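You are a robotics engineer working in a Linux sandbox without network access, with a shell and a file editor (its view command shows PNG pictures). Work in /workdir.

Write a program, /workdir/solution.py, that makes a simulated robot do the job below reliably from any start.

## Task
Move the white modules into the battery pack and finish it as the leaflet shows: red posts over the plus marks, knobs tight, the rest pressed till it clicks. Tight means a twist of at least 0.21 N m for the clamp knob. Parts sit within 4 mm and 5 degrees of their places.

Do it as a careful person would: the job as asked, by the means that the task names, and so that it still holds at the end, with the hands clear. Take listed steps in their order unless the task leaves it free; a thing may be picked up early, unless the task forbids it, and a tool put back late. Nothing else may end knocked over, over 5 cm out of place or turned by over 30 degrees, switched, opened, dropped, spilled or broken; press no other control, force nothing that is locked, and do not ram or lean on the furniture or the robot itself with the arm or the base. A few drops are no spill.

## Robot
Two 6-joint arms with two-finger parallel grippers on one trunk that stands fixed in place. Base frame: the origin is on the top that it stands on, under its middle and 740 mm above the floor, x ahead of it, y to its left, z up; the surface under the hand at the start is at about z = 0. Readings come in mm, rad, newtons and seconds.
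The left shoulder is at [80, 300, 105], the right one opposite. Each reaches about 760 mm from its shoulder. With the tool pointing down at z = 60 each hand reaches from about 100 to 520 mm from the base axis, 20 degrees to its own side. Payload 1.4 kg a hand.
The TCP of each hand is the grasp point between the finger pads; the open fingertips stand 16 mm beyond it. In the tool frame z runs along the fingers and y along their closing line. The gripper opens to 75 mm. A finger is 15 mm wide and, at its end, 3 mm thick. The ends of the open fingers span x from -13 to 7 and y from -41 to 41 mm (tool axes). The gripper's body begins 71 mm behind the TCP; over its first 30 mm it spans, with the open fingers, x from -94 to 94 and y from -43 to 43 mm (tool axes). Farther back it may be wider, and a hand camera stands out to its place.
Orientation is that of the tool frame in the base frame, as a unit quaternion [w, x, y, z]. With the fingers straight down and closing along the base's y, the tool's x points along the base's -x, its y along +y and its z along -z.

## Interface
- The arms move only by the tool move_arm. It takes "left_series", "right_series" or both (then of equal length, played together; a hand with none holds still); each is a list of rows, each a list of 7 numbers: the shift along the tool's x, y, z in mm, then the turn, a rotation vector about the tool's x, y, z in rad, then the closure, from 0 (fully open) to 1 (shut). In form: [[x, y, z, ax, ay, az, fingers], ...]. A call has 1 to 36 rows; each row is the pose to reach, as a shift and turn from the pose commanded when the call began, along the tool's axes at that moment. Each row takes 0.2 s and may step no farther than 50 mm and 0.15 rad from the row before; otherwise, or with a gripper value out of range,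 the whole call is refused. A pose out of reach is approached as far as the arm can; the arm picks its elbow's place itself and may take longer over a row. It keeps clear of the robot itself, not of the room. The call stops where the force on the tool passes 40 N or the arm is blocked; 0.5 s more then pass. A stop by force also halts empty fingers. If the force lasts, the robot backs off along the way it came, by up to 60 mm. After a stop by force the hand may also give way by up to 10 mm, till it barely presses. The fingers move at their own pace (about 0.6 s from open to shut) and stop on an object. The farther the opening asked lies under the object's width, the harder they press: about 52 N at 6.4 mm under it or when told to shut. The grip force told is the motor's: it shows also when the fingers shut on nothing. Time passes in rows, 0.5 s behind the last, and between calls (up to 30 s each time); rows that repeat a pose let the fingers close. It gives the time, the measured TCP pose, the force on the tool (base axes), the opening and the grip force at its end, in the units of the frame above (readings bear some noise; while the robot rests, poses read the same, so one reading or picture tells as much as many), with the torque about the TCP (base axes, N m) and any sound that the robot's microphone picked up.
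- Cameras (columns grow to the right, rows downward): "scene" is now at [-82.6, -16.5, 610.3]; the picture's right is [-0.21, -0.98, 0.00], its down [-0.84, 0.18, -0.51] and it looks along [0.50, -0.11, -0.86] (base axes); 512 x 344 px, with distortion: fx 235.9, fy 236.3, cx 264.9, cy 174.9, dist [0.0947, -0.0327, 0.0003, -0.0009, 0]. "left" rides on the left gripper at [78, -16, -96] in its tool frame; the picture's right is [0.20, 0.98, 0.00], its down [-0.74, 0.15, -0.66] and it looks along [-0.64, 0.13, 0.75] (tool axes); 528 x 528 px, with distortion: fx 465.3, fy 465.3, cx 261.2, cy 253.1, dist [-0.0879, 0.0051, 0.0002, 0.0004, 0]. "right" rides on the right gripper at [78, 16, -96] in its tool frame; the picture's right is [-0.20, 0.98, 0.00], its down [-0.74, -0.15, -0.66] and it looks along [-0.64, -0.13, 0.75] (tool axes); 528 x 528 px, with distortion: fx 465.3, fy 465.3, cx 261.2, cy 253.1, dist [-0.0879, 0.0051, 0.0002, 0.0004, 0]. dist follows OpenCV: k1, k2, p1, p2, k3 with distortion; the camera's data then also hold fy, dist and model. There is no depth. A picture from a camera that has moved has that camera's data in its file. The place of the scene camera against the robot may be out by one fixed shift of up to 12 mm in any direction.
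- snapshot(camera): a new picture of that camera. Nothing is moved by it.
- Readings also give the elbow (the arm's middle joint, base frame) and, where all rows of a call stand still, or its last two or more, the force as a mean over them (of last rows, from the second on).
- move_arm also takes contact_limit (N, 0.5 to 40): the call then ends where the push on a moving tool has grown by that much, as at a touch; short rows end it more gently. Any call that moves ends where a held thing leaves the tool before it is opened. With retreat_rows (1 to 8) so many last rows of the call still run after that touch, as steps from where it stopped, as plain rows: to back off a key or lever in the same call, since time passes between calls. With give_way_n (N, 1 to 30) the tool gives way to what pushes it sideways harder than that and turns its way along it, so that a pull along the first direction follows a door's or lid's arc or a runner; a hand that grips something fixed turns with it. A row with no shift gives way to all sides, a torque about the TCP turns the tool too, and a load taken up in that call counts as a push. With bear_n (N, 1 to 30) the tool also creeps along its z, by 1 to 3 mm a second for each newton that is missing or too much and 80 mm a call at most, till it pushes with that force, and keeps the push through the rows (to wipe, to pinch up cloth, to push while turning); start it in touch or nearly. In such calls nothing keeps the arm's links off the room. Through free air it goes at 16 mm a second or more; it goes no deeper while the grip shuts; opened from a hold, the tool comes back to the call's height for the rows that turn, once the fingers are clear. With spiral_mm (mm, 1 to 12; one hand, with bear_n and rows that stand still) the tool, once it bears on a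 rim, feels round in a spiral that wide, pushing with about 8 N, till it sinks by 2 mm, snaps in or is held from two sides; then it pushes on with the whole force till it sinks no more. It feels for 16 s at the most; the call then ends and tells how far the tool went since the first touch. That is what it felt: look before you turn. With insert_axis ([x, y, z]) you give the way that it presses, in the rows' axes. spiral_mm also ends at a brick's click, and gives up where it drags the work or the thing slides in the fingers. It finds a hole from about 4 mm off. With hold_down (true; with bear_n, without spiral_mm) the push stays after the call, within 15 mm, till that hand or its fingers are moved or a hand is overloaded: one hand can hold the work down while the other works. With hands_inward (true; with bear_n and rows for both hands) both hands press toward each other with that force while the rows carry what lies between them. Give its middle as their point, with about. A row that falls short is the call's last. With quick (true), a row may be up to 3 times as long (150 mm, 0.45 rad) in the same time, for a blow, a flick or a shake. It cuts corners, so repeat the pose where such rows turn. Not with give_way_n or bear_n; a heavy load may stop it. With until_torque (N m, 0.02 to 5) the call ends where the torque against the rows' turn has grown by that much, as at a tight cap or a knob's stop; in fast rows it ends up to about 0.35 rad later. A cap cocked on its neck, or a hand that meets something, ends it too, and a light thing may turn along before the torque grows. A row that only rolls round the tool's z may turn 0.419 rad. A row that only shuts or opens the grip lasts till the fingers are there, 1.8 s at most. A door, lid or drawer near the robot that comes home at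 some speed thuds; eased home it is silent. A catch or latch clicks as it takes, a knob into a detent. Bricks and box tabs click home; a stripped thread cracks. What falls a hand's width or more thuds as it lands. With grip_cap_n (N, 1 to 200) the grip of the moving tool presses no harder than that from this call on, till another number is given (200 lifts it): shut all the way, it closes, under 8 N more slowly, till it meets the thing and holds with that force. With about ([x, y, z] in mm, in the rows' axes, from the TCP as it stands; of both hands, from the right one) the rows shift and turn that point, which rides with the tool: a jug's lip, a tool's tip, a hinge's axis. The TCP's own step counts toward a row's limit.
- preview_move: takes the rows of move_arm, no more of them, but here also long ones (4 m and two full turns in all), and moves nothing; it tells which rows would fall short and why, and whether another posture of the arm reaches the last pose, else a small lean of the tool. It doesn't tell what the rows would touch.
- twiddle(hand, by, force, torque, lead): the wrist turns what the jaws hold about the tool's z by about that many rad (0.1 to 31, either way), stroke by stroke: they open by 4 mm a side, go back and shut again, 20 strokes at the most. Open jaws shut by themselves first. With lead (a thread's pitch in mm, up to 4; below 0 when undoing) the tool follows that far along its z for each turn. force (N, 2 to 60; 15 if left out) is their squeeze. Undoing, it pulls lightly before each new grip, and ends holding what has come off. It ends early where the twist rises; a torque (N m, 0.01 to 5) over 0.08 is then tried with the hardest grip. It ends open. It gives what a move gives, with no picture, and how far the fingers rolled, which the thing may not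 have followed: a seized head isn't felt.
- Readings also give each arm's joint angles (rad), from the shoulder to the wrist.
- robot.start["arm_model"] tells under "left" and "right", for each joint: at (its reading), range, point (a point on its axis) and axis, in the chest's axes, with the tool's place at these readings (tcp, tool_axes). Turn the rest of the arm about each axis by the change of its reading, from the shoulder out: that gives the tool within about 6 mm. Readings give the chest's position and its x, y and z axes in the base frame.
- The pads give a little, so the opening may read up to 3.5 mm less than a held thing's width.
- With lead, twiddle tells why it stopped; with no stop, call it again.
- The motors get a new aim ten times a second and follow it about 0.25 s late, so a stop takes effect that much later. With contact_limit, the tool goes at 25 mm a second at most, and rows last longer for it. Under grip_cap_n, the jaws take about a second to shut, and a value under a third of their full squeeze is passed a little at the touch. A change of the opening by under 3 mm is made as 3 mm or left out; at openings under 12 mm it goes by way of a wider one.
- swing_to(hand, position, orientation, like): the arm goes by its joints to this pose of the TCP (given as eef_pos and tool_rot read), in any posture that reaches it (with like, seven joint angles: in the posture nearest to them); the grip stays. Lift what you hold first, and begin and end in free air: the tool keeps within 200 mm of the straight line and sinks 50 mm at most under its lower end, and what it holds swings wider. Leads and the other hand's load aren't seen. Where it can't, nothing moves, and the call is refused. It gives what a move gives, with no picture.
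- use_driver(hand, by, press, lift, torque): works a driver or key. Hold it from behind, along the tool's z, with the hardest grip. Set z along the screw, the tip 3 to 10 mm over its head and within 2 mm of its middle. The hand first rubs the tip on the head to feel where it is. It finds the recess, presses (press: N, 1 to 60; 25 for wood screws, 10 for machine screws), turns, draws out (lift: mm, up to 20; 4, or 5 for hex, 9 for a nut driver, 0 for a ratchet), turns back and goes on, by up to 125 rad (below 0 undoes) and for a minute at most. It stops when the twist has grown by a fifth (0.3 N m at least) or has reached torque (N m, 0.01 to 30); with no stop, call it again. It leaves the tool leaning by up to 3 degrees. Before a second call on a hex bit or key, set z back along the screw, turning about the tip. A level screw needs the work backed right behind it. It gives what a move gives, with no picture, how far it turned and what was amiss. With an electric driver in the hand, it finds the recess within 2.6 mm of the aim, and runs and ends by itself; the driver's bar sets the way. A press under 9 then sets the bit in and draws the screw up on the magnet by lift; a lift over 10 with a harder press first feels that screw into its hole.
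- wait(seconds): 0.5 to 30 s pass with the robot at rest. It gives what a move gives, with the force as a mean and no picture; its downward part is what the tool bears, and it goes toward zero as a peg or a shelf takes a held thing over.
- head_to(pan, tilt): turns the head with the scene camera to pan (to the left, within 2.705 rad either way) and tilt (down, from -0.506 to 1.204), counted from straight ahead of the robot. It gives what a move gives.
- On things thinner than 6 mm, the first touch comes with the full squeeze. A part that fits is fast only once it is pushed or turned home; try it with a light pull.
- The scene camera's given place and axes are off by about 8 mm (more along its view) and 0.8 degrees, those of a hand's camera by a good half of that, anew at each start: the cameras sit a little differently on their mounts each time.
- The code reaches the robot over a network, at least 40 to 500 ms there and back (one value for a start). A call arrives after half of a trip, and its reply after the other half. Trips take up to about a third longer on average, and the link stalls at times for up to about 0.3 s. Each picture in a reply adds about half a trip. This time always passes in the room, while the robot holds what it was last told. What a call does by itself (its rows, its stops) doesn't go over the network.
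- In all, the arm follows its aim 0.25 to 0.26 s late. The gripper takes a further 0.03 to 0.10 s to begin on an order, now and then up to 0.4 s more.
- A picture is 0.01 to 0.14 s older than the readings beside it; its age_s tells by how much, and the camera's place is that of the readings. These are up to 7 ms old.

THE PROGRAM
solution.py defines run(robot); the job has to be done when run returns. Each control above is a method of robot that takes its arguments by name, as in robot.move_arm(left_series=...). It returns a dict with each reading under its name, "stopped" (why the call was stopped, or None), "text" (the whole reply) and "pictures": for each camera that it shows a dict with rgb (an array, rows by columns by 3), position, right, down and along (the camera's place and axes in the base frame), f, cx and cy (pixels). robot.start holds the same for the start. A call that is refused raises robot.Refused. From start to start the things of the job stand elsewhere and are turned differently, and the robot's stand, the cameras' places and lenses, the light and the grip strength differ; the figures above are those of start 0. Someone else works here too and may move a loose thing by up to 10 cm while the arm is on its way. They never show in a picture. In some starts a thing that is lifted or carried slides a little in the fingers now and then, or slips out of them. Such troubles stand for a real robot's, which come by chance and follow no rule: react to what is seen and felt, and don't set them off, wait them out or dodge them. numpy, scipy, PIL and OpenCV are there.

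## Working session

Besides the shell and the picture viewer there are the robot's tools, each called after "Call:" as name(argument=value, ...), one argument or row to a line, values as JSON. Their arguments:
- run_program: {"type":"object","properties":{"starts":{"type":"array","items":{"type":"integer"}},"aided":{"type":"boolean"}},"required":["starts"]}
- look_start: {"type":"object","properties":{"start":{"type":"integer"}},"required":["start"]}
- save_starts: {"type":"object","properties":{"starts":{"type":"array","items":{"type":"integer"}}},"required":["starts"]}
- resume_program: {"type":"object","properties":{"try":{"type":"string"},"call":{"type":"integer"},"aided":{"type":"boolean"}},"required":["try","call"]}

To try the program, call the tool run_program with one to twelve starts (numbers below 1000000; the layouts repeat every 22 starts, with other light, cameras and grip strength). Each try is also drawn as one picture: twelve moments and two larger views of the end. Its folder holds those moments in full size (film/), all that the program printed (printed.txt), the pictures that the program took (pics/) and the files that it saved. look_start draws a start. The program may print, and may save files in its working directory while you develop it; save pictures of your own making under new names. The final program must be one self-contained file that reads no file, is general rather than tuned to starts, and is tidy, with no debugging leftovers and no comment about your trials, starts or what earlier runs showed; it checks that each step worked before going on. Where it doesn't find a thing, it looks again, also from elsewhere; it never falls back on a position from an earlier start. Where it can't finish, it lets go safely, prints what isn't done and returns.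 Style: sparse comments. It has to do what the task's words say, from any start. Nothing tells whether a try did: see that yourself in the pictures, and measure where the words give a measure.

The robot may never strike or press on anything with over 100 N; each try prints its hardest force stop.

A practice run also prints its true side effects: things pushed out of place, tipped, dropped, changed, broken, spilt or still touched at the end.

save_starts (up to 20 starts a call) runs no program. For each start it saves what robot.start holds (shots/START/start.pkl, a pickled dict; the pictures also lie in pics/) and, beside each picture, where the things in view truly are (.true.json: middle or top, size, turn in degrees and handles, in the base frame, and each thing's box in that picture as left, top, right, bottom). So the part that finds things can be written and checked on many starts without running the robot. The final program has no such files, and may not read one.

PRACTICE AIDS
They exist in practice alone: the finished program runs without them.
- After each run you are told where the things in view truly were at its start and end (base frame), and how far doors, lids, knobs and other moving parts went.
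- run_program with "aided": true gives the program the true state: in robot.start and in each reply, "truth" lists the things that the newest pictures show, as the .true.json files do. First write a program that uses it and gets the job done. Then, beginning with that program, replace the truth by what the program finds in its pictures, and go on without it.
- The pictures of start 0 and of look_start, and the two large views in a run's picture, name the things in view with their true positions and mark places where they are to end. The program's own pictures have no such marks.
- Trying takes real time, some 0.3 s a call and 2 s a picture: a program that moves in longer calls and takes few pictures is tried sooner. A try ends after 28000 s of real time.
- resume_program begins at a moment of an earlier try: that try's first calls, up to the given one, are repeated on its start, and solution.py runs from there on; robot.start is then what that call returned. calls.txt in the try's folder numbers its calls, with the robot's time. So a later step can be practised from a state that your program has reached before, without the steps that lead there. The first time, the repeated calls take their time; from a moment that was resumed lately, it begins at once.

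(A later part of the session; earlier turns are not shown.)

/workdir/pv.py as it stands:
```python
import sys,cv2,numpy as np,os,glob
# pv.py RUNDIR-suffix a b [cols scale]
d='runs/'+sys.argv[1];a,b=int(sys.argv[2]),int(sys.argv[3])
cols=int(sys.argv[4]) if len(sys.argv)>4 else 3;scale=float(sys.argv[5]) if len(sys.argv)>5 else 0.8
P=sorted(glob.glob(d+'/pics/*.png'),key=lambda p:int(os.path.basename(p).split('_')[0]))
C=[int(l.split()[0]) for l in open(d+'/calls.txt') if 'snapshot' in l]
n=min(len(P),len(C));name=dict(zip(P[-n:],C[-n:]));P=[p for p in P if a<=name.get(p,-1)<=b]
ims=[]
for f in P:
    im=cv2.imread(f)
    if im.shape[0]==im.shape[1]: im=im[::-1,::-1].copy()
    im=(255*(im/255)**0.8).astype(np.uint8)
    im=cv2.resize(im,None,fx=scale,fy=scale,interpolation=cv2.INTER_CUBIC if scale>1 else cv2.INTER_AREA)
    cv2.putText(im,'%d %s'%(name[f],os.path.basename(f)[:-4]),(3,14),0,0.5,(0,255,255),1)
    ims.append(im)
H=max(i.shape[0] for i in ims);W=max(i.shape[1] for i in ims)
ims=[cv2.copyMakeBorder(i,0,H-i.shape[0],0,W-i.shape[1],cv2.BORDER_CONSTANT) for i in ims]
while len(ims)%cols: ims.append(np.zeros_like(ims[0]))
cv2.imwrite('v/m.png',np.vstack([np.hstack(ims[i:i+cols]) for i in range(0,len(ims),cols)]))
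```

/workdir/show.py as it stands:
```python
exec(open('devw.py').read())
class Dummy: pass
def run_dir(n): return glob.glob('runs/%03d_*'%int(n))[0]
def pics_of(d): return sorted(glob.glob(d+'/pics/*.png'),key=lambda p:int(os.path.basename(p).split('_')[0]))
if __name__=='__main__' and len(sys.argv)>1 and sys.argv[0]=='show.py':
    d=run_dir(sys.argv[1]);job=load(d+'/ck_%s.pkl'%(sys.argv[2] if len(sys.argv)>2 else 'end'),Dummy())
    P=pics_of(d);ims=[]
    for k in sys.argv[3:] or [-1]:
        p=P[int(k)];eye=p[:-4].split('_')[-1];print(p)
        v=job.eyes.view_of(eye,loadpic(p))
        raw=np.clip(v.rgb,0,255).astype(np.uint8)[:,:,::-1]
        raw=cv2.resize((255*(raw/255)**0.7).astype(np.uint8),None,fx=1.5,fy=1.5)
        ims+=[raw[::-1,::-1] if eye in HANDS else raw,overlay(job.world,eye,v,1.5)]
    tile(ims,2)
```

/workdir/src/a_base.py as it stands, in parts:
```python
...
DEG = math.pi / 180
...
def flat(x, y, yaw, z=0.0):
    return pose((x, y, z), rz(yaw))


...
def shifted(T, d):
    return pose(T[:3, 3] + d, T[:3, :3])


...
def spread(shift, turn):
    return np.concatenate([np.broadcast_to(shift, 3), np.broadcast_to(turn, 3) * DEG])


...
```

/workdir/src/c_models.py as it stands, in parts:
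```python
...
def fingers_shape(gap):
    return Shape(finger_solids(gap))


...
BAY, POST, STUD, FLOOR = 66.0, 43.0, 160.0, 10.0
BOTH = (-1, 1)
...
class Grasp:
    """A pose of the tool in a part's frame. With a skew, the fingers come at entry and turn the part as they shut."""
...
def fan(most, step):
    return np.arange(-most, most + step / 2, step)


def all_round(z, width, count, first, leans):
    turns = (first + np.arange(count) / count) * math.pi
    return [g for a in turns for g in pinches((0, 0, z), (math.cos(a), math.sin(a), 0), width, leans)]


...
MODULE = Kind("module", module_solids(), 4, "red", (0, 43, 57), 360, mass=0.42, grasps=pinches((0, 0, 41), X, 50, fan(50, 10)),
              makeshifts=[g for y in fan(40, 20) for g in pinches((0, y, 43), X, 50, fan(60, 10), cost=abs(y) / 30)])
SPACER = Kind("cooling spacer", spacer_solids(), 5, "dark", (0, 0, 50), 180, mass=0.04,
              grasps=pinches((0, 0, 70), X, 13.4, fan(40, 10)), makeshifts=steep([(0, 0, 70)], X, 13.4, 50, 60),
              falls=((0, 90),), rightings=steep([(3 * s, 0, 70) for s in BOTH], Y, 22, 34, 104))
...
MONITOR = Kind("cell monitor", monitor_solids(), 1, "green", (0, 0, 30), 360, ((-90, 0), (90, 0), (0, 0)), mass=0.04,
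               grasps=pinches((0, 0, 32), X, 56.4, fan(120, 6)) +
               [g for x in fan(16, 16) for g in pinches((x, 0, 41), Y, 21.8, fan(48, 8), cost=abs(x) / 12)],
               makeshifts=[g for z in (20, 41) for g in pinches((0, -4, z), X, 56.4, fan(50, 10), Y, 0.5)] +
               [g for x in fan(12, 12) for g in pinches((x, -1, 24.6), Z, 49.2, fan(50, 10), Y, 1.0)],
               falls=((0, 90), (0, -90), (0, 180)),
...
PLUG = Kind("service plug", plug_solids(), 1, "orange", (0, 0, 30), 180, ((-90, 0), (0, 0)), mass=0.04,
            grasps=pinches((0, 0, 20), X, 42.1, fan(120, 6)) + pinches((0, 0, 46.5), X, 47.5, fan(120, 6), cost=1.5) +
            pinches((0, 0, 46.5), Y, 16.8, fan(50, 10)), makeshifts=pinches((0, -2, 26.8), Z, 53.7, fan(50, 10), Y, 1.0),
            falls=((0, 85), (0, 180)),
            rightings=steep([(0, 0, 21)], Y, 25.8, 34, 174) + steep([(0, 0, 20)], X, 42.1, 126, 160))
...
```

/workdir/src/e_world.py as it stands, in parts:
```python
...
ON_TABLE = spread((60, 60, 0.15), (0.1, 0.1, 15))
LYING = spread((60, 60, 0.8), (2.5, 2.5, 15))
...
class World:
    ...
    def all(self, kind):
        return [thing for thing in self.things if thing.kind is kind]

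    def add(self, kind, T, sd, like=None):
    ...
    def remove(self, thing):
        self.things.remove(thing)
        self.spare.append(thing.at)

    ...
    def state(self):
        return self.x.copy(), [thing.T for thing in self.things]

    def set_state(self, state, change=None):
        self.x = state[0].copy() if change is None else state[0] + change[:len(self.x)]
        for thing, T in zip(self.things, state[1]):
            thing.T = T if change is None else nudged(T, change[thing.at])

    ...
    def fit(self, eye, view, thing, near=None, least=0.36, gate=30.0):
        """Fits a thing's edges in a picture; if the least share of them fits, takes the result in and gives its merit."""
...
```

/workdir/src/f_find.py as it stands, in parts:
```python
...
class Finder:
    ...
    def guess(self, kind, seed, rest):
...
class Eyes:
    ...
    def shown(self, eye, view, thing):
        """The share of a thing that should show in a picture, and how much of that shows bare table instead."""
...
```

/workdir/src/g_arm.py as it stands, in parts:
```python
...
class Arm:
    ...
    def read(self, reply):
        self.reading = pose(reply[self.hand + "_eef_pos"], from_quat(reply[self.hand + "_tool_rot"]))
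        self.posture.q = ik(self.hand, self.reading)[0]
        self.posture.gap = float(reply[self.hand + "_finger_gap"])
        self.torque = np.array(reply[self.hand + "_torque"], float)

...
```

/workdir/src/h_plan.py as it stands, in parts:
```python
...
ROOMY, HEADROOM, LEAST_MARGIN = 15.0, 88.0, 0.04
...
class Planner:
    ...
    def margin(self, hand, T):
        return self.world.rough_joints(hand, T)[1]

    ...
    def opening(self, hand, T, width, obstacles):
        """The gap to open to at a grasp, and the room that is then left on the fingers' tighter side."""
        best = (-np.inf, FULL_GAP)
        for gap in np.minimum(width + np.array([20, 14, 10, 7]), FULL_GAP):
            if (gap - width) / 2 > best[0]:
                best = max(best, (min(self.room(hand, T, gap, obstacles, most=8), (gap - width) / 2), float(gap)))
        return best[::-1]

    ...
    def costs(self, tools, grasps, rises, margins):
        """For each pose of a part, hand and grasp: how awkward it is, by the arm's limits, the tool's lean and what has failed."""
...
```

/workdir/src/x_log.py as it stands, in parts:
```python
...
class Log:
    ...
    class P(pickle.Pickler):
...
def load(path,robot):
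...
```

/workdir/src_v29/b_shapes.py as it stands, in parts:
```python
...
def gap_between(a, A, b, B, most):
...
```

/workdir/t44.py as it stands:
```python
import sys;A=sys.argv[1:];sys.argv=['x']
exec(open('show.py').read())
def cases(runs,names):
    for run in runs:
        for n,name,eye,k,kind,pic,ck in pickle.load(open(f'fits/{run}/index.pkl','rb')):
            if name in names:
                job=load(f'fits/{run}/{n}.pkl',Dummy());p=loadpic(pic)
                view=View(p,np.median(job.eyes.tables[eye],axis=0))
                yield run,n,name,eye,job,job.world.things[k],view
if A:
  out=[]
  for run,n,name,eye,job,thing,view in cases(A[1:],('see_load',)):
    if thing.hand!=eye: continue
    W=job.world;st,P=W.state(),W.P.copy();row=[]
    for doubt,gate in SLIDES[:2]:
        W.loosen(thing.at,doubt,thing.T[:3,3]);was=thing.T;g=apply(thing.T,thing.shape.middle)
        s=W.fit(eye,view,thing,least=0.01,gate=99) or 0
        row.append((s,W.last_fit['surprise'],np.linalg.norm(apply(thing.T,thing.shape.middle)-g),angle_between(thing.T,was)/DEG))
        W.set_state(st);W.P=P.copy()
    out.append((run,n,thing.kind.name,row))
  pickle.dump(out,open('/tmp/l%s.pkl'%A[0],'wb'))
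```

View /workdir/v/m.png

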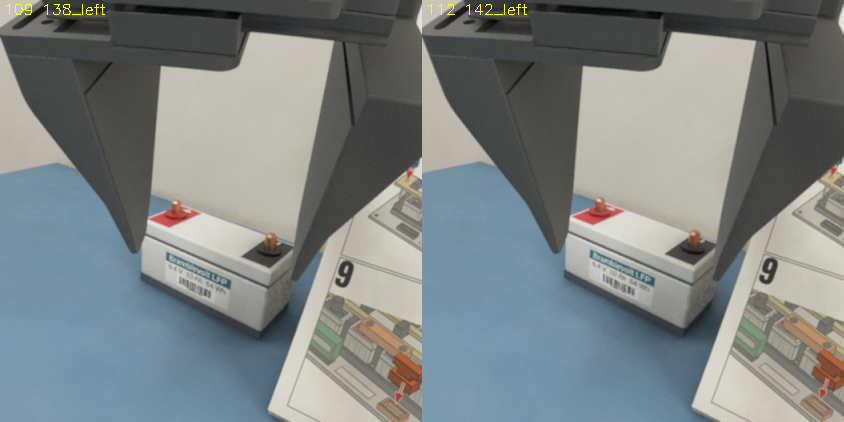

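```bash
cd /workdir && export OMP_NUM_THREADS=1 && cat > t49.py <<'EOF'
import sys
sys.argv=['x']
exec(open('sim.py').read())
for ck in ('107',):
    job=load('runs/032_start58/ck_%s.pkl'%ck,Dummy())
    W=job.world;P=job.planner
    thing=[t for t in W.all(MODULE) if t.loose][0];thing.T=flat(639,540,-1*DEG)
    up, obstacles = thing.T[2, :3], P.obstacles(without=thing)
    A = [Grasp(shifted(g.T, -up * abs(tilt) * g.width / 7), g.width, g.cost + (tilt / 0.25) ** 2, tilt, np.cross(g.T[:3, 1], up), 12)
                  for g in thing.kind.makeshifts if g.T[:3, 2] @ up < -0.75 for tilt in fan(0.6, 0.1)]
    B = [Grasp(shifted(g.T,(0,s*POST,0)),8,3) for s in BOTH for g in all_round(68,8,12,0,fan(56,8))]
    for grasps in (A,B):
        tools=np.array([thing.T @ g.entry for g in grasps])
        m=P.margin('left',tools)
        cost = P.costs(tools[None], grasps, [12], LEAST_MARGIN)[0,0]
        out=[(P.opening('left',tools[i],grasps[i].span,obstacles)[1],m[i]*100,cost[i],math.acos(-tools[i,2,2])/DEG,tools[i,:3,3],gap_between(fingers_shape(10), grasps[i].T, MODULE.shape, np.eye(4), 5)) for i in np.flatnonzero(np.isfinite(cost))]
        for o in sorted(out,key=lambda o:(-o[0],o[2]))[:8]: print(np.array(o[:4]),*o[4:])
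        print()
EOF
python t49.py; grep -l 'draw\|drag' runs/*/printed.txt | head; grep -h MAKESHIFT runs/0{26,28,29,32}*/dbg.txt | cut -c1-120 | head -30
```

```text
[ 0.28  4.57 11.93 34.38] [634.05 580.09  46.97] -20.000000000005002
[-15.02   9.99   8.95  34.38] [632.66 500.1   46.97] -20.000000000005002
[-17.47  10.31   8.84  35.63] [634.11 578.35  46.84] -20.000000000005002
[-18.88   7.27   9.06  30.2 ] [634.95 578.34  48.07] -20.000000000005002
[-19.7    7.57   9.03  34.38] [633.7  560.1   46.97] -20.000000000005002
[-25.32   6.72   9.7   35.63] [633.12 521.84  46.84] -20.000000000005002
[-28.97  22.38   7.85  35.63] [632.71 498.37  46.84] -20.000000000005002
[-29.67  17.61   7.49  35.63] [633.06 518.36  46.84] -20.000000000005002

[ 8.   30.78  4.43 56.  ] [632.5  578.97  73.59] 0.1706171437352637
[ 8.   29.23  4.43 56.  ] [631.71 580.99  73.59] 0.17061714374488446
[ 8.   21.29  4.66 56.  ] [631.46 583.14  73.59] 0.17061714375518733
[ 8.   13.42  4.98 48.  ] [633.25 579.39  74.69] 0.026347408890096347
[ 8.   11.25  5.25 48.  ] [632.54 581.2   74.69] 0.02634740890040632
[ 2.5  10.09  5.77 56.  ] [631.14 501.28  73.59] 0.1706171437352495
[-1.86 30.24  4.43 56.  ] [630.28 499.29  73.59] 0.17061714374487025
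[-2.04  7.32  7.7  48.  ] [634.4  577.83  74.69] 0.026347408881214562

716 pick cell monitor left lean 1 gap 63 [ 68.3 147.2  11.2] MAKESHIFT [12.  -1.  24.6] 0
728 pick cell monitor right lean 22 gap 56 [ 68.3 147.2  10.1] MAKESHIFT [12.  -1.  24.6] 0
740 pick cell monitor left lean 1 gap 63 [ 68.3 148.4  10.7] MAKESHIFT [12.  -1.  24.6] 0
696 pick cell monitor left lean 30 gap 75 [575.5 374.1  10.5] MAKESHIFT [ 0. -4. 20.] 0
120 pick module left lean 35 gap 75 [639.5 542.9   0.1] MAKESHIFT [  0.  -20.   38.7] 34
133 pick module left lean 50 gap 64 [569.7 543.8  -0.2] MAKESHIFT [ 0.  0. 43.] 8
700 pick cell monitor left lean 40 gap 75 [463.7 810.6   9.8] MAKESHIFT [ 0. -4. 41.] 0
702 pick service plug left lean 46 gap 75 [346.3 781.3  15.7] MAKESHIFT [ 0.  0. 20.] 24
533 pick busbar link right lean 20 gap 28 [ 462.2 -616.4   10.5] MAKESHIFT [0. 2. 9.] 0
555 pick busbar link left lean 35 gap 38 [194.5  92.7   9.9] MAKESHIFT [0. 2. 9.] 0
583 pick busbar link right lean 42 gap 38 [256.2 119.4   9.9] MAKESHIFT [0. 2. 9.] 0
645 pick busbar link left lean 0 gap 32 [123.4  95.    9.5] MAKESHIFT [0. 2. 9.] 0
667 pick busbar link right lean 35 gap 38 [290.2 178.8   9.9] MAKESHIFT [0. 2. 9.] 0
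```

```bash
cd /workdir && awk '$1>=500 && $1<=720' runs/032_start44/dbg.txt | grep -v KEYS | cut -c1-150; python pv.py 032_start44 505 560 4 0.6
```

```text
500 press 16 [ 314.9 -153.7   95.6] []
501 press 20 [ 313.7 -153.7   94.4] ['snap']
505 ---
505 costs [2.8, 1.0]
505 pick busbar link right lean 20 gap 40 [ 398.2 -652.6    0.1] 
507 TROUBLE the busbar link is not where it was
508 ---
508 costs [2.8, 18.2]
508 pick busbar link right lean 40 gap 40 [ 608.2 -519.2    0.2] 
516 at grasp [-0.6 0.7 -0.6 | -0.2 -0.3 -0.1] gap 19.0 19.8
518 ---
518 put busbar link [66.  43.  70.5] lean 40 [224.1 -91.6  70.3]
525 over [0.4 -0.1 15.6 | -0.1 0.0 -0.0] down [1.0 0.9 1.2 | 0.2 -0.3 0.0] []
526 press 8 [226.6 -98.2  94.7] []
527 press 12 [226.9 -98.3  93.4] []
528 press 16 [227.1 -98.4  91.8] []
529 press 20 [225.9 -99.9  88.7] ['snap']
533 ---
533 costs [18.3]
533 pick busbar link right lean 20 gap 28 [ 462.2 -616.4   10.5] MAKESHIFT [0. 2. 9.] 0
542 at grasp [-0.6 0.1 -0.1 | 0.1 0.0 0.0] gap 19.2 18
544 ---
544 put busbar link None lean 21 [194.5  92.2   9.9]
550 over [-0.1 5.6 0.7 | 0.1 -0.1 0.0] down [-0.2 2.4 0.4 | -0.1 0.3 -0.0] []
553 ---
553 costs [10.9]
555 pick busbar link left lean 35 gap 38 [194.5  92.7   9.9] MAKESHIFT [0. 2. 9.] 0
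559 second fit busbar link
565 at grasp [0.8 0.4 -0.4 | 0.0 0.1 0.3] gap 19.7 18
567 load 0.54 [-4.2 0.2 1.4 | 3.2 4.5 0.6]
567 ---
567 put busbar link None lean 31 [255.5 117.8   9.9]
575 helper [0.0 0.0 0.0 | -0.0 -0.0 0.0]
576 over [0.2 5.3 -0.1 | 0.0 -0.1 0.3] down [0.5 2.2 -1.0 | 0.1 -0.2 0.3] []
581 ---
581 costs [10.9]
583 pick busbar link right lean 42 gap 38 [256.2 119.4   9.9] MAKESHIFT [0. 2. 9.] 0
591 at grasp [-0.6 -0.3 -1.0 | -0.2 0.1 -0.1] gap 19.0 18
593 ---
593 put busbar link None lean 48 [260. 101.  44.]
599 over [-9.7 -2.0 0.6 | -0.0 -0.4 -0.8] down [-7.6 0.5 -0.0 | -0.1 -0.3 -1.5] []
602 ---
602 costs [2.6]
604 pick busbar link left lean 50 gap 40 [259.5 100.9  44. ] 
611 at grasp [0.2 -0.2 0.1 | 0.2 0.1 0.2] gap 17.2 19.8
613 load 0.20 [0.0 0.0 0.0 | 0.0 0.0 0.0]
613 ---
613 put busbar link [-66.   43.   70.5] lean 40 [ 235.6 -221.7   70.3]
616 load 0.20 [0.0 0.0 0.0 | 0.0 0.0 0.0]
618 load 0.20 [0.0 0.0 0.0 | 0.0 0.0 0.0]
620 over [-0.1 0.4 15.1 | 0.2 -0.0 0.0] down [1.7 -1.0 3.6 | -0.1 -0.3 -0.1] []
621 press 8 [ 234.7 -216.3   96.7] []
622 press 12 [ 234.9 -216.3   96.7] []
623 press 16 [ 234.6 -215.2   95.6] []
624 press 20 [ 234.  -214.4   93.2] []
625 STOPPED stopped in row 3 (left hand): the arm was blocked
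626 TROUBLE stopped in row 3 (left hand): the arm was blocked
627 ---
627 put busbar link None lean 40 [120.  80.   0.]
629 load 0.22 [-11.1 1.1 1.5 | -0.2 -2.7 1.0]
631 load 0.35 [0.1 0.1 -0.2 | -0.2 0.1 0.1]
632 over [-0.2 -0.4 4.3 | 0.2 0.2 -0.2] down [-0.0 -1.1 0.6 | -0.3 -0.4 0.6] []
635 ---
635 costs [0.6]
637 pick busbar link right lean 0 gap 40 [119.5  81.    0. ] 
641 second fit busbar link
641 TROUBLE the busbar link is not where it was
642 ---
645 search ['busbar link'] [120.  80.   0.]
645 costs [18.5]
645 pick busbar link left lean 0 gap 32 [123.4  95.    9.5] MAKESHIFT [0. 2. 9.] 0
652 at grasp [-0.3 -0.4 0.8 | -0.2 -0.4 -0.0] gap 17.1 18
654 ---
654 put busbar link None lean 1 [290.  179.    9.9]
660 helper [0.4 1.5 0.0 | 0.1 -0.1 0.0]
661 over [-0.5 4.6 0.2 | 0.4 -0.2 0.3] down [0.4 -0.0 0.0 | -0.2 -0.2 0.0] []
665 ---
665 costs [12.4]
667 pick busbar link right lean 35 gap 38 [290.2 178.8   9.9] MAKESHIFT [0. 2. 9.] 0
675 at grasp [0.8 -0.2 0.5 | -0.2 -0.0 -0.3] gap 17.2 18
677 ---
677 put busbar link None lean 54 [369. 170.  44.]
680 load 0.39 [-0.0 -0.0 -0.1 | 0.3 0.7 0.3]
684 load 0.38 [-0.2 -0.0 0.0 | 0.3 -0.0 0.1]
685 helper [-0.5 -0.1 -0.0 | -0.2 -0.7 0.1]
686 over [-5.4 0.0 0.8 | 0.1 -0.1 -0.5] down [1.2 0.2 -0.5 | 0.1 0.1 -0.0] []
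691 ---
691 costs [3.9]
691 pick busbar link right lean 50 gap 40 [370.  170.3  44. ] 
701 at grasp [0.1 0.5 -0.9 | -0.2 -0.1 -0.2] gap 19.0 19.8
703 ---
703 put busbar link [-66.   43.   70.5] lean 40 [ 235.5 -221.7   70.3]
710 over [-0.6 0.4 15.2 | 0.2 -0.0 -0.0] down [-2.2 -0.2 1.7 | 0.2 0.5 -0.0] []
711 press 8 [ 236.  -231.3   94.6] []
712 press 12 [ 235.7 -232.1   93.5] ['snap']
716 ---
716 costs [0.1]
716 pick red cap right lean 12 gap 40 [ 260.5 -543.1   -0. ] 
```

View /workdir/v/m.png

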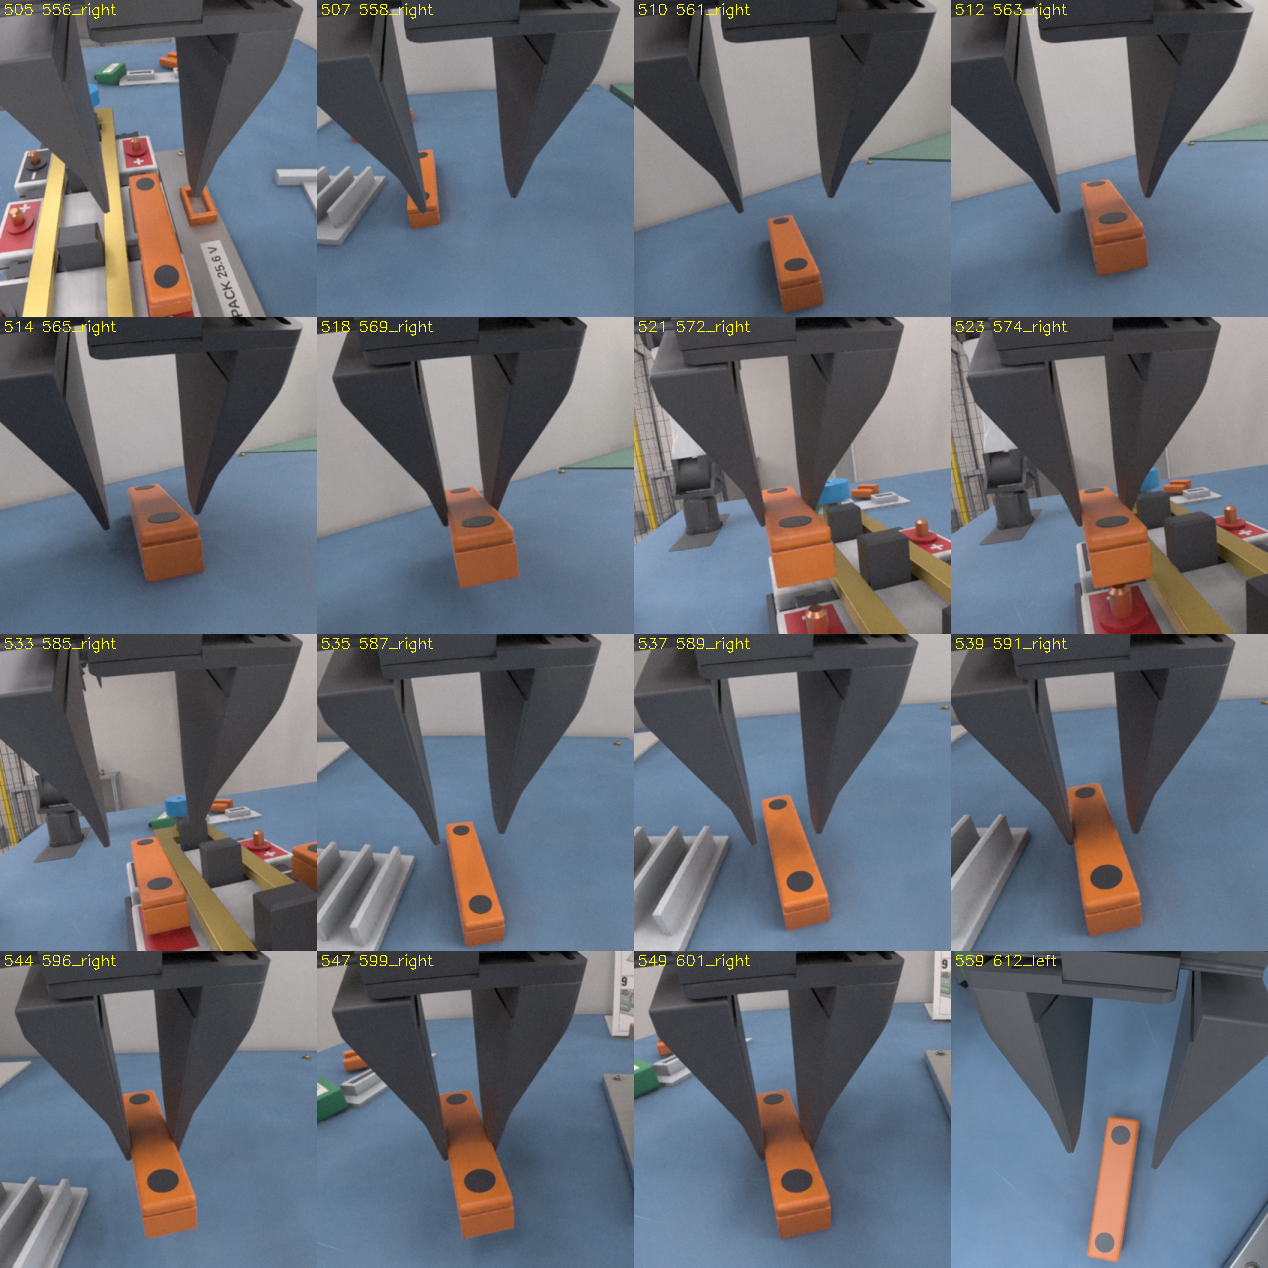

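```bash
cd /workdir && cat mkfits.py t45.py; ls fits fits/029_start3 | head -12; grep -c "load 0.20" runs/032*/dbg.txt runs/029*/dbg.txt; grep -h "second fit\|NOT SEEN" runs/032*/dbg.txt; for s in 20 21; do grep -B3 "load 0.2" runs/032_start$s/dbg.txt | grep "load\|put\|pick" | cut -c1-110; done
```

```text
# replays a run with its own code and stores the world before each picture that is fitted
import sys,glob,os,pickle
RUN=sys.argv[1];d='runs/'+RUN
src=open('rp.py').read()
exec(open(d+'/solution.py').read())
import re
def loadpic(p):
    j=json.load(open(p[:-4]+'.json'));j['rgb']=cv2.imread(p)[:,:,::-1].copy();j.update({k:np.array(j[k],float) for k in ('position','right','down','along','dist')});return j
exec(src[src.index('class Done'):src.index('def replay')])
cks=sorted(int(p.split('_')[-1][:-4]) for p in glob.glob(d+'/ck_*.pkl') if 'end' not in p)
os.makedirs('fits/'+RUN,exist_ok=True);index=[]
dbg=lambda *a:None
for ck,nxt in zip(cks,cks[1:]+[cks[-1]+60]):
    R=Replay(d,ck,nxt);R.hook=lambda n:None;R.last=(0,None);job=load(d+'/ck_%d.pkl'%ck,R);R.upto=min(nxt,R.base+len(R.calls))
    def view_of(eye,p,take=job.eyes.view_of):
        v=take(eye,p);fr=sys._getframe(2);names=[]
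        while fr and len(names)<3: names.append((fr.f_code.co_name,fr.f_locals.get('thing')));fr=fr.f_back
        name,thing=next(((n,t) for n,t in names if n in('see_load','see_target','check','take_hold')),(None,None))
        if name:
            saved=job.eyes.__dict__.pop('view_of');dump(job,'fits/%s/%d.pkl'%(RUN,R.n));job.eyes.view_of=saved
            index.append((R.n,name,eye,job.world.things.index(thing),thing.kind.name,R.pics[R.n],ck))
        return v
    job.eyes.view_of=view_of
    try: job.work()
    except Done: pass
pickle.dump(index,open('fits/%s/index.pkl'%RUN,'wb'));print(RUN,len(index))
import sys;B=sys.argv[1:];sys.argv=['x']
exec(open('t44.py').read())
out=[]
for run,n,name,eye,job,thing,view in cases(B[1:],('see_target','check','take_hold')):
    W=job.world;st,P=W.state(),W.P.copy();W.last_fit=dict(share=-1,surprise=0)
    known=[t for t in W.things if t.kind is not LEAFLET and not t.hand]
    for t in job.eyes.in_range(eye,known,520):
        W.last_fit=dict(share=-1,surprise=0);W.fit(eye,view,t)
        if t is thing: out.append((run,n,name,thing.kind.name,W.last_fit['share'],W.last_fit['surprise'],*job.eyes.shown(eye,view,thing)));break
    else: out.append((run,n,name,thing.kind.name,-2,0,0,0))
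pickle.dump(out,open('/tmp/l%s.pkl'%B[0],'wb'))
fits:
029_start22
029_start24
029_start3
029_start36

fits/029_start3:
100.pkl
102.pkl
110.pkl
112.pkl
114.pkl
runs/032_start20/dbg.txt:0
runs/032_start21/dbg.txt:0
runs/032_start44/dbg.txt:3
runs/032_start58/dbg.txt:0
runs/029_start22/dbg.txt:0
runs/029_start24/dbg.txt:0
runs/029_start3/dbg.txt:0
runs/029_start36/dbg.txt:0
616 second fit busbar link
758 second fit service plug
837 second fit service plug
771 second fit service plug
771 NOT SEEN SEATED
191 second fit cooling spacer
253 second fit cooling spacer
559 second fit busbar link
641 second fit busbar link
```

```bash
cd /workdir && export OMP_NUM_THREADS=1 OPENBLAS_NUM_THREADS=1 && head -20 t44.py && sed -i 's/^cks=sorted(int(p.split(._.)\[-1\]\[:-4\]) for p in glob.glob(d+.\/ck_\*.pkl.) if .end. not in p)/cks=sorted(int(p.split("_")[-1][:-4]) for p in glob.glob(d+"\/ck_*.pkl") if "end" not in p and not p.endswith("ck_0.pkl"))/' mkfits.py && (python mkfits.py 032_start44 & python mkfits.py 032_start20; python mkfits.py 032_start21; wait) 2>&1 | tail
```

```text
import sys;A=sys.argv[1:];sys.argv=['x']
exec(open('show.py').read())
def cases(runs,names):
    for run in runs:
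        for n,name,eye,k,kind,pic,ck in pickle.load(open(f'fits/{run}/index.pkl','rb')):
            if name in names:
                job=load(f'fits/{run}/{n}.pkl',Dummy());p=loadpic(pic)
                view=View(p,np.median(job.eyes.tables[eye],axis=0))
                yield run,n,name,eye,job,job.world.things[k],view
if A:
  out=[]
  for run,n,name,eye,job,thing,view in cases(A[1:],('see_load',)):
    if thing.hand!=eye: continue
    W=job.world;st,P=W.state(),W.P.copy();row=[]
    for doubt,gate in SLIDES[:2]:
        W.loosen(thing.at,doubt,thing.T[:3,3]);was=thing.T;g=apply(thing.T,thing.shape.middle)
        s=W.fit(eye,view,thing,least=0.01,gate=99) or 0
        row.append((s,W.last_fit['surprise'],np.linalg.norm(apply(thing.T,thing.shape.middle)-g),angle_between(thing.T,was)/DEG))
        W.set_state(st);W.P=P.copy()
    out.append((run,n,thing.kind.name,row))
Mishap: the busbar link is not where it was
032_start20 176
Mishap: the busbar link is not where it was
Mishap: stopped in row 3 (left hand): the arm was blocked
Mishap: the busbar link is not where it was
Mishap: the service plug does not go in
032_start44 240
Mishap: stopped in row 7 (left hand): the held thing left the tool
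Mishap: the service plug does not sit in its place
032_start21 189
```

```bash
cd /workdir && export OMP_NUM_THREADS=1 OPENBLAS_NUM_THREADS=1 && cat > t50.py <<'EOF'
import sys;B=sys.argv[1:];sys.argv=['x']
exec(open('t44.py').read())
def rests_scores(job,eye,view,kind,near):
    W=job.world;finder=Finder(W,job.eyes.ground,eye,view);out=[]
    seeds=[s for s in finder.seeds(kind,6+kind.count) if np.linalg.norm((s-near)[:2])<110]
    for rest in kind.rests+kind.falls:
        g=[finder.guess(kind,s,shifted(rest,(0,0,l))) for s in seeds for l in finder.lifts.get(kind,(0,))]
        if not g: out.append((-1,0,0));continue
        score,T=max(g,key=lambda g:g[0]);st,P=W.state(),W.P.copy()
        t=W.add(kind,T,LYING if kind in (MONITOR,PLUG) or T[2,2]<0.9 else ON_TABLE)
        sh=job.eyes.shown(eye,view,t)[0];m=W.fit(eye,view,t,spread(3,3),0.01) or 0
        W.remove(t);W.set_state(st);W.P[:len(P),:len(P)]=P
        out.append((score,m,sh))
    return out
if B:
  last=None
  for run,n,name,eye,job,thing,view in cases(B,('see_target',)):
    if not thing.kind.falls or thing.kind is SPACER: continue
    job.world.remove(thing)
    o=rests_scores(job,eye,view,thing.kind,thing.T[:3,3])
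    k=int(np.argmax([thing.T[2,:3]@r[2,:3] for r in thing.kind.rests+thing.kind.falls]))
    print(run[-7:],n,thing.kind.name[-7:],k,' | '.join('%2d %2d %2d'%tuple(100*np.array(r)) for r in o),flush=True)
EOF
(python t50.py 032_start44 > /tmp/a.txt & python t50.py 032_start20 > /tmp/b.txt; wait); cat /tmp/a.txt /tmp/b.txt
```

```text
start44 303 mp knob 0 81 56 100 | 58 15 100 | 69 31 100 | 56 26 100
start44 305 mp knob 0 84 61 100 | 61 20 100 | 70 28 100 | 57 25 100
start44 326 mp knob 0 85 61 100 | 60 19 100 | 73 26 100 | 58 21 100
start44 328 mp knob 0 85 58 100 | 61 22 100 | 71 30 100 | 60 26 100
start44 484 ar link 0 74 76 95 | 65 67 89 | 39 40 88
start44 486 ar link 0 79 75 100 | 66 58 100 | 22 38 82
start44 507 ar link 0 42 74 66 | 53 62 74 | 29 30 61
start44 510 ar link 0 48 70 100 | 69 53 100 | -100 12 50
start44 512 ar link 0 28 19 100 | 56 36 100 | -100  0 45
start44 535 ar link 1 71 73 100 | 65 48 100 | 28 14 70
start44 537 ar link 1 76 74 100 | 64 55 100 | 15 24 72
start44 559 ar link 1 72 74 100 | 66 59 100 | 42 35 100
start44 561 ar link 1 78 70 100 | 69 42 100 | 40 18 98
start44 586 ar link 1 60 72 100 | 48 60 100 | -100  6 54
start44 588 ar link 1 43 26 100 | 46 32 100 | -100  4 63
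start44 606 ar link 2 44 36 71 | 50 51 71 | 60 77 80
start44 608 ar link 2 43 29 100 | 51 38 100 | 79 52 100
start44 641 ar link 0 60 26 100 | 78 58 100 | 54 20 100
start44 647 ar link 1 48 25 83 | 67 80 90 | 40 29 98
start44 649 ar link 1 56 22 100 | 74 65 100 | 39 29 100
start44 670 ar link 1 66 28 100 | 84 65 100 | 50 13 100
start44 672 ar link 1 61 28 100 | 80 64 100 | 43  5 100
start44 694 ar link 2 32 15 100 | 38 16 100 | 78 71 100
start44 696 ar link 2 35 35 80 | 40 30 92 | 71 73 96
start44 718 red cap 0 83 73 100 | 82 48 100
start44 720 red cap 0 84 74 100 | 82 48 100
start44 738 ack cap 0 71 76 100 | 68 52 100
start44 740 ack cap 0 74 78 100 | 69 53 100
start44 761 monitor 0 81 75 100 | 59 77 100 | 38 24 100 | 42 33 100 | 44 27 100 | 26 15 100
start44 763 monitor 0 83 73 100 | 61 77 100 | 36 23 100 | 40 29 100 | 44 26 100 | 27 14 100
start44 778 monitor 0 78 66 100 | 62 63 100 | 39 24 100 | 34 25 100 | 36 26 100 | 28 19 100
start44 780 monitor 0 75 67 100 | 60 70 100 | 38 25 100 | 31 28 100 | 32 27 100 | 25 13 100
start44 796 monitor 0 77 67 100 | 59 60 100 | 39 23 100 | 34 26 100 | 34 26 100 | 27 15 100
start44 798 monitor 0 72 67 100 | 54 70 100 | 37 25 100 | 18 10 100 | 29 28 100 | 25  2 100
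start44 822 monitor 2  2  9 100 | 24  3 100 | 90 71 100 | 70 50 100 | 72 50 100 | 52 45 100
start44 824 monitor 2  2  2 98 | 25 28 97 | 88 71 100 | 71 44 100 | 71 47 100 | 52 41 100
start44 845 ce plug 0 87 64 100 | 24 17 100 | 45 11 100 | 25 18 100
start44 847 ce plug 0 82 55 100 | -2  7 100 | 24 21 81 | 16 10 100
start44 866 ce plug 1 24 19 93 | 42 43 96 | 41 22 96 | 18 18 97
start44 868 ce plug 1 35 13 100 | 46 54 96 | 47 32 95 | 23 12 95
start44 958 ce plug 1 35 22 100 | 45 36 93 | 46 27 92 | 23 27 94
start44 960 ce plug 1 41 13 99 | 48 27 94 | 50 29 88 | 26 19 91
start20 314 mp knob 0 82 62 100 | 61 19 100 | 72 30 100 | 58 21 100
start20 316 mp knob 0 82 56 100 | 62 22 100 | 70 25 100 | 58 19 100
start20 388 mp knob 0 82 57 100 | 59 16 100 | 68 29 100 | 57 23 100
start20 390 mp knob 0 83 60 100 | 61 23 100 | 68 23 100 | 58 18 100
start20 408 mp knob 0 83 61 100 | 62 20 100 | 73 32 100 | 61 19 100
start20 410 mp knob 0 86 59 100 | 61 15 100 | 72 30 100 | 61 20 100
start20 565 ar link 0 76 73 100 | 67 52 100 | 40 29 88
start20 567 ar link 0 77 68 100 | 70 46 100 | -100  9 84
start20 592 ar link 0 81 60 100 | 68 51 100 | 24 10 66
start20 594 ar link 0 34 14 100 | 71 42 100 | -100  6 92
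start20 616 ar link 0 11  0  5 | 25  9 100 |  8  0  0
start20 621 ar link 0 70 52 100 | 66 42 100 | 38  8 100
start20 623 ar link 0 75 50 100 | 76 40 100 | 26  4 100
start20 642 ar link 0 83 74 100 | 67 54 100 | 37 26 90
start20 644 ar link 0 79 60 100 | 70 44 100 | 22  7 89
start20 665 red cap 0 81 68 100 | 80 50 100
start20 667 red cap 0 83 69 100 | 80 50 100
start20 689 ack cap 0 70 80 100 | 62 45 100
start20 691 ack cap 0 70 78 100 | 56 34 100
start20 710 monitor 0 89 73 100 | 73 73 100 | 39 28 100 | 43 37 100 | 39 33 100 | 37 23 100
start20 712 monitor 0 84 71 100 | 71 75 100 | 40 14 100 | 36 29 100 | 34 19 100 | 38 13 100
start20 736 ce plug 0 81 75 100 | 55 29 100 | 38  7 100 | 30 14 100
start20 738 ce plug 0 82 72 100 | 42 10 100 | 45 10 98 | 23 12 100
start20 756 ce plug 0 76 39 98 | 38 18 68 | 51 19 77 | 18  8 57
start20 758 ce plug 0 79 36 100 | -20  6 100 | 24 20 72 | 28 18 100
```

```bash
cd /workdir && export OMP_NUM_THREADS=1 && awk '$1>=730' runs/032_start20/dbg.txt | cut -c1-130 | grep -v "press\|---"; echo; awk '$1>=718 && $1<=817' runs/032_start21/dbg.txt | cut -c1-150| grep -v -e "---"; echo; awk '$1>=840' runs/032_start44/dbg.txt | cut -c1-130| grep -v -e "---"
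```

```text
730 KEYS {'heard': 'snap'}
734 costs [6.4]
734 pick service plug left lean 11 gap 56 [424.2 570.6  12.2] 
742 at grasp [1.0 -0.1 -0.9 | -0.0 0.1 0.0] gap 41.2 42.1
744 put service plug None lean 12 [313.4 356.7  12.9]
750 over [-0.7 -4.7 -0.2 | 0.2 0.0 0.2] down [-1.9 1.6 0.1 | -0.1 -0.2 0.2] []
753 costs [2.4]
753 pick service plug left lean 42 gap 62 [311.7 355.9  12.9] 
758 second fit service plug
763 at grasp [0.2 -1.2 0.8 | 0.2 -0.1 -0.2] gap 41.2 42.1
765 put service plug [ 75. -94.  12.] lean 48 [262.3 -26.4  11.9]
772 over [-0.3 0.5 13.1 | 0.1 -0.0 -0.1] down [1.9 0.4 8.1 | 1.5 -0.5 -0.0] []
776 helper [0.0 0.0 1.1 | 0.1 -0.0 0.0]
778 over [0.6 -0.1 12.1 | -0.2 0.2 0.1] down [1.4 3.3 9.6 | 1.9 -0.4 0.2] []
781 helper [0.0 -0.3 0.7 | -0.1 -0.0 -0.0]
785 over [0.4 -0.1 12.3 | 0.0 0.0 -0.0] down [1.1 2.4 9.4 | 1.7 -0.5 0.1] []
788 helper [0.0 -0.3 0.4 | -0.2 -0.1 -0.0]
790 over [0.1 -2.2 11.1 | -0.2 -0.0 -0.1] down [0.9 3.0 9.2 | 2.6 -0.4 0.3] []
793 helper [0.0 -0.0 0.3 | -0.0 -0.1 -0.0]
798 over [-0.6 1.1 11.1 | -0.2 0.1 -0.0] down [0.1 7.7 6.8 | 2.5 -0.6 0.4] []
801 helper [0.0 -0.1 0.5 | 0.1 -0.0 -0.0]
803 over [-0.2 -0.1 12.9 | 0.0 0.0 0.1] down [1.1 3.4 9.0 | 2.1 -0.3 -0.0] []
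806 helper [0.0 -0.3 0.5 | -0.1 -0.0 -0.0]
811 over [1.3 -0.3 11.1 | -0.1 0.5 -0.0] down [1.4 4.5 9.3 | 2.4 -0.3 0.3] []
814 helper [0.0 -0.1 0.3 | -0.0 -0.1 -0.0]
817 over [-2.6 0.1 12.2 | -0.2 0.0 0.1] down [-0.4 2.3 9.6 | 2.4 -0.2 -0.1] []
820 helper [0.0 0.0 0.0 | -0.0 -0.0 0.0]
822 over [0.4 -3.6 13.5 | 0.0 -0.0 0.2] down [1.5 -2.2 9.3 | 2.1 -0.0 -0.1] []
825 helper [0.0 -0.3 0.5 | -0.1 -0.1 -0.0]
828 over [-0.1 3.5 11.8 | -0.0 0.1 -0.0] down [-0.2 8.5 5.7 | 1.2 -0.3 0.4] []
833 KEYS {'heard': 'snap'}
837 second fit service plug

718 search ['service plug'] [360. 790.   0.]
718 costs [10.2]
718 pick service plug left lean 38 gap 49 [379.  803.1  13.2] 
726 at grasp [0.2 -0.5 -0.3 | 0.1 -0.1 0.1] gap 41.1 42.1
728 load 0.33 [-1.7 0.3 0.7 | -0.6 -0.2 0.3]
728 put service plug None lean 30 [253.3   3.4  12.9]
734 over [0.7 -3.2 0.1 | 0.1 -0.2 0.0] down [3.2 2.3 -0.1 | -0.1 0.2 -0.7] []
737 costs [5.2]
737 pick service plug left lean 36 gap 68 [251.8   6.3  12.9] 
746 at grasp [-0.0 -0.6 -1.1 | -0.1 -0.1 -0.2] gap 47.1 47.5
748 put service plug [ 75. -94.  12.] lean 55 [252.3 186.8  11.6]
755 over [0.1 0.5 12.7 | -0.0 0.3 -0.0] down [-0.5 0.4 5.5 | 0.3 -0.1 0.1] []
756 KEYS {'left hand out of reach, approached as far as the arm can': "row 2 (row 2: the arm would meet the robot's body; short by 18.0 mm and 0.07 ra
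757 press 8 [243.3 187.2  75.7] []
758 KEYS {'left hand out of reach, approached as far as the arm can': "row 2 (row 2: the arm would meet the robot's body; short by 16.0 mm and 0.07 ra
759 press 12 [243.2 187.2  74.9] []
760 KEYS {'left hand out of reach, approached as far as the arm can': "row 2 (row 2: the arm would meet the robot's body; short by 16.0 mm and 0.07 ra
761 press 16 [242.9 187.2  75.2] []
762 KEYS {'left hand out of reach, approached as far as the arm can': "row 2 (row 2: the arm would meet the robot's body; short by 19.0 mm and 0.07 ra
763 press 20 [243.2 187.2  75.4] []
764 KEYS {'left hand out of reach, approached as far as the arm can': "row 2 (row 2: the arm would meet the robot's body; short by 17.0 mm and 0.07 ra
765 press 24 [243.6 187.9  75.4] []
766 KEYS {'left hand out of reach, approached as far as the arm can': "row 2 (row 2: the arm would meet the robot's body; short by 18.0 mm and 0.07 ra
767 press 28 [243.4 187.9  75.1] []
771 second fit service plug
771 NOT SEEN SEATED
775 seen [-1.9 -0.8 -0.2 | -4.7 -10.9 3.6]
775 TROUBLE the service plug does not sit in its place
775 costs [0.1]
775 pick service plug left lean 12 gap 31 [251.1 188.   11.4] 
783 at grasp [-0.4 0.6 -1.2 | 0.1 -0.0 -0.3] gap 15.2 16.8
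785 put service plug [ 75. -94.  12.] lean 1 [251.9 186.1  11.6]
794 over [0.2 1.2 12.6 | 0.2 -0.1 0.1] down [1.1 -0.8 -0.2 | -0.1 -0.2 -0.1] []
795 press 8 [251.1 186.2  66.2] []
796 press 12 [250.9 186.3  65. ] []
797 press 16 [250.8 186.5  64.1] []
798 press 20 [250.1 187.4  62.4] []
799 press 24 [248.9 188.5  59.8] []
800 press 28 [248.7 188.7  59.4] []
809 press 8 [252.7 186.6  84.4] []
810 press 12 [251.9 185.5  83.7] []
811 KEYS {'heard': 'snap'}
811 press 16 [251.9 180.3  80.6] ['snap']

842 costs [9.6]
843 pick service plug left lean 41 gap 54 [419.1 377.6  11.1] 
851 at grasp [-0.2 -1.0 0.1 | -0.0 -0.2 -0.2] gap 47.0 47.5
853 put service plug None lean 47 [409.4 283.2   6.9]
861 over [-0.8 -0.2 13.3 | -0.0 0.2 -0.0] down [-0.5 0.4 0.3 | 0.4 -0.0 0.2] []
864 costs [0.4]
864 pick service plug left lean 20 gap 37 [408.9 283.7   6.9] 
871 at grasp [-1.0 -0.8 -0.4 | 0.1 -0.2 0.1] gap 15.3 16.8
873 put service plug [ 75. -94.  12.] lean 20 [360.5 -71.5  11.6]
880 over [-0.8 0.1 12.6 | 0.1 -0.0 0.0] down [-0.6 0.0 7.0 | -0.4 0.5 -0.1] []
885 helper [2.1 -0.0 1.4 | -0.0 0.1 0.0]
890 over [0.0 0.3 12.5 | -0.0 -0.0 -0.1] down [-0.0 -0.1 7.6 | -0.6 0.5 0.0] []
893 helper [1.1 -0.0 0.6 | -0.0 0.1 0.0]
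897 over [-0.4 -0.7 12.8 | -0.2 0.2 -0.1] down [-0.0 0.2 7.6 | -0.4 0.7 0.1] []
900 helper [1.1 -0.0 0.2 | 0.0 0.1 0.0]
904 over [-1.5 0.3 10.7 | 0.2 -0.1 -0.0] down [-1.8 0.8 8.5 | -0.7 0.5 -0.2] []
907 helper [1.0 -0.0 0.5 | 0.0 0.1 0.0]
908 over [2.4 0.5 12.1 | -0.2 -0.3 -0.3] down [2.0 -0.5 8.4 | -0.3 0.6 0.3] []
911 helper [0.8 -0.0 0.4 | -0.0 0.0 0.0]
915 over [0.7 -0.2 11.1 | 0.1 -0.2 0.1] down [-0.1 1.6 8.5 | -0.4 0.5 -0.1] []
918 helper [0.6 -0.0 0.1 | 0.0 0.0 0.0]
924 over [-0.6 -2.0 14.4 | -0.0 0.0 -0.1] down [0.5 0.5 8.3 | -0.1 0.7 0.4] []
927 helper [1.3 -0.0 0.6 | -0.0 0.1 0.0]
930 over [0.9 1.8 12.1 | -0.0 -0.1 0.0] down [0.9 3.1 10.2 | -0.3 0.5 0.0] []
933 helper [0.8 -0.0 0.3 | 0.0 0.1 0.0]
936 over [-3.6 0.0 12.3 | 0.0 -0.0 0.0] down [-5.3 1.0 10.3 | -0.6 0.8 -0.1] []
939 helper [1.4 -0.0 0.6 | 0.0 0.0 0.0]
943 over [4.8 0.3 11.8 | 0.0 -0.2 0.0] down [4.2 0.6 10.2 | -0.7 0.8 -0.0] []
943 TROUBLE the service plug does not go in
947 put service plug None lean 20 [409.5 282.9   6.9]
953 over [-0.6 0.2 12.6 | -0.0 -0.0 -0.1] down [0.3 0.4 -0.2 | 0.1 -0.2 -0.0] []
956 costs [2.2]
956 pick service plug left lean 30 gap 37 [409.6 282.6   6.9] 
963 at grasp [-0.6 0.1 -0.3 | -0.1 -0.1 -0.0] gap 15.3 16.8
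965 put service plug [ 75. -94.  12.] lean 30 [360.6 -71.8  11.5]
970 over [0.0 -0.3 12.9 | 0.2 0.1 0.1] down [-2.1 0.9 4.1 | -0.1 0.3 -0.1] []
971 press 8 [360.6 -68.6  71.4] []
972 press 12 [361.  -68.3  70.6] []
973 press 16 [360.8 -68.   69.8] []
974 KEYS {'heard': 'snap'}
974 press 20 [358.6 -67.1  64. ] ['snap']
```

```bash
cd /workdir && export OMP_NUM_THREADS=1 && grep snapshot runs/032_start20/calls.txt | awk '$1>=765{printf "%s ",$1}'; echo; grep snapshot runs/032_start44/calls.txt | awk '$1>=870{printf "%s ",$1}'; echo; python pv.py 032_start20 765 790 4 0.62
```

```text
765 768 770 775 776 780 781 787 788 792 793 800 801 805 806 813 814 819 820 824 825 837 
870 873 875 877 884 885 892 893 899 900 906 907 910 911 917 918 926 927 932 933 938 939 949 951 958 960 962 965 967 969 978 
```

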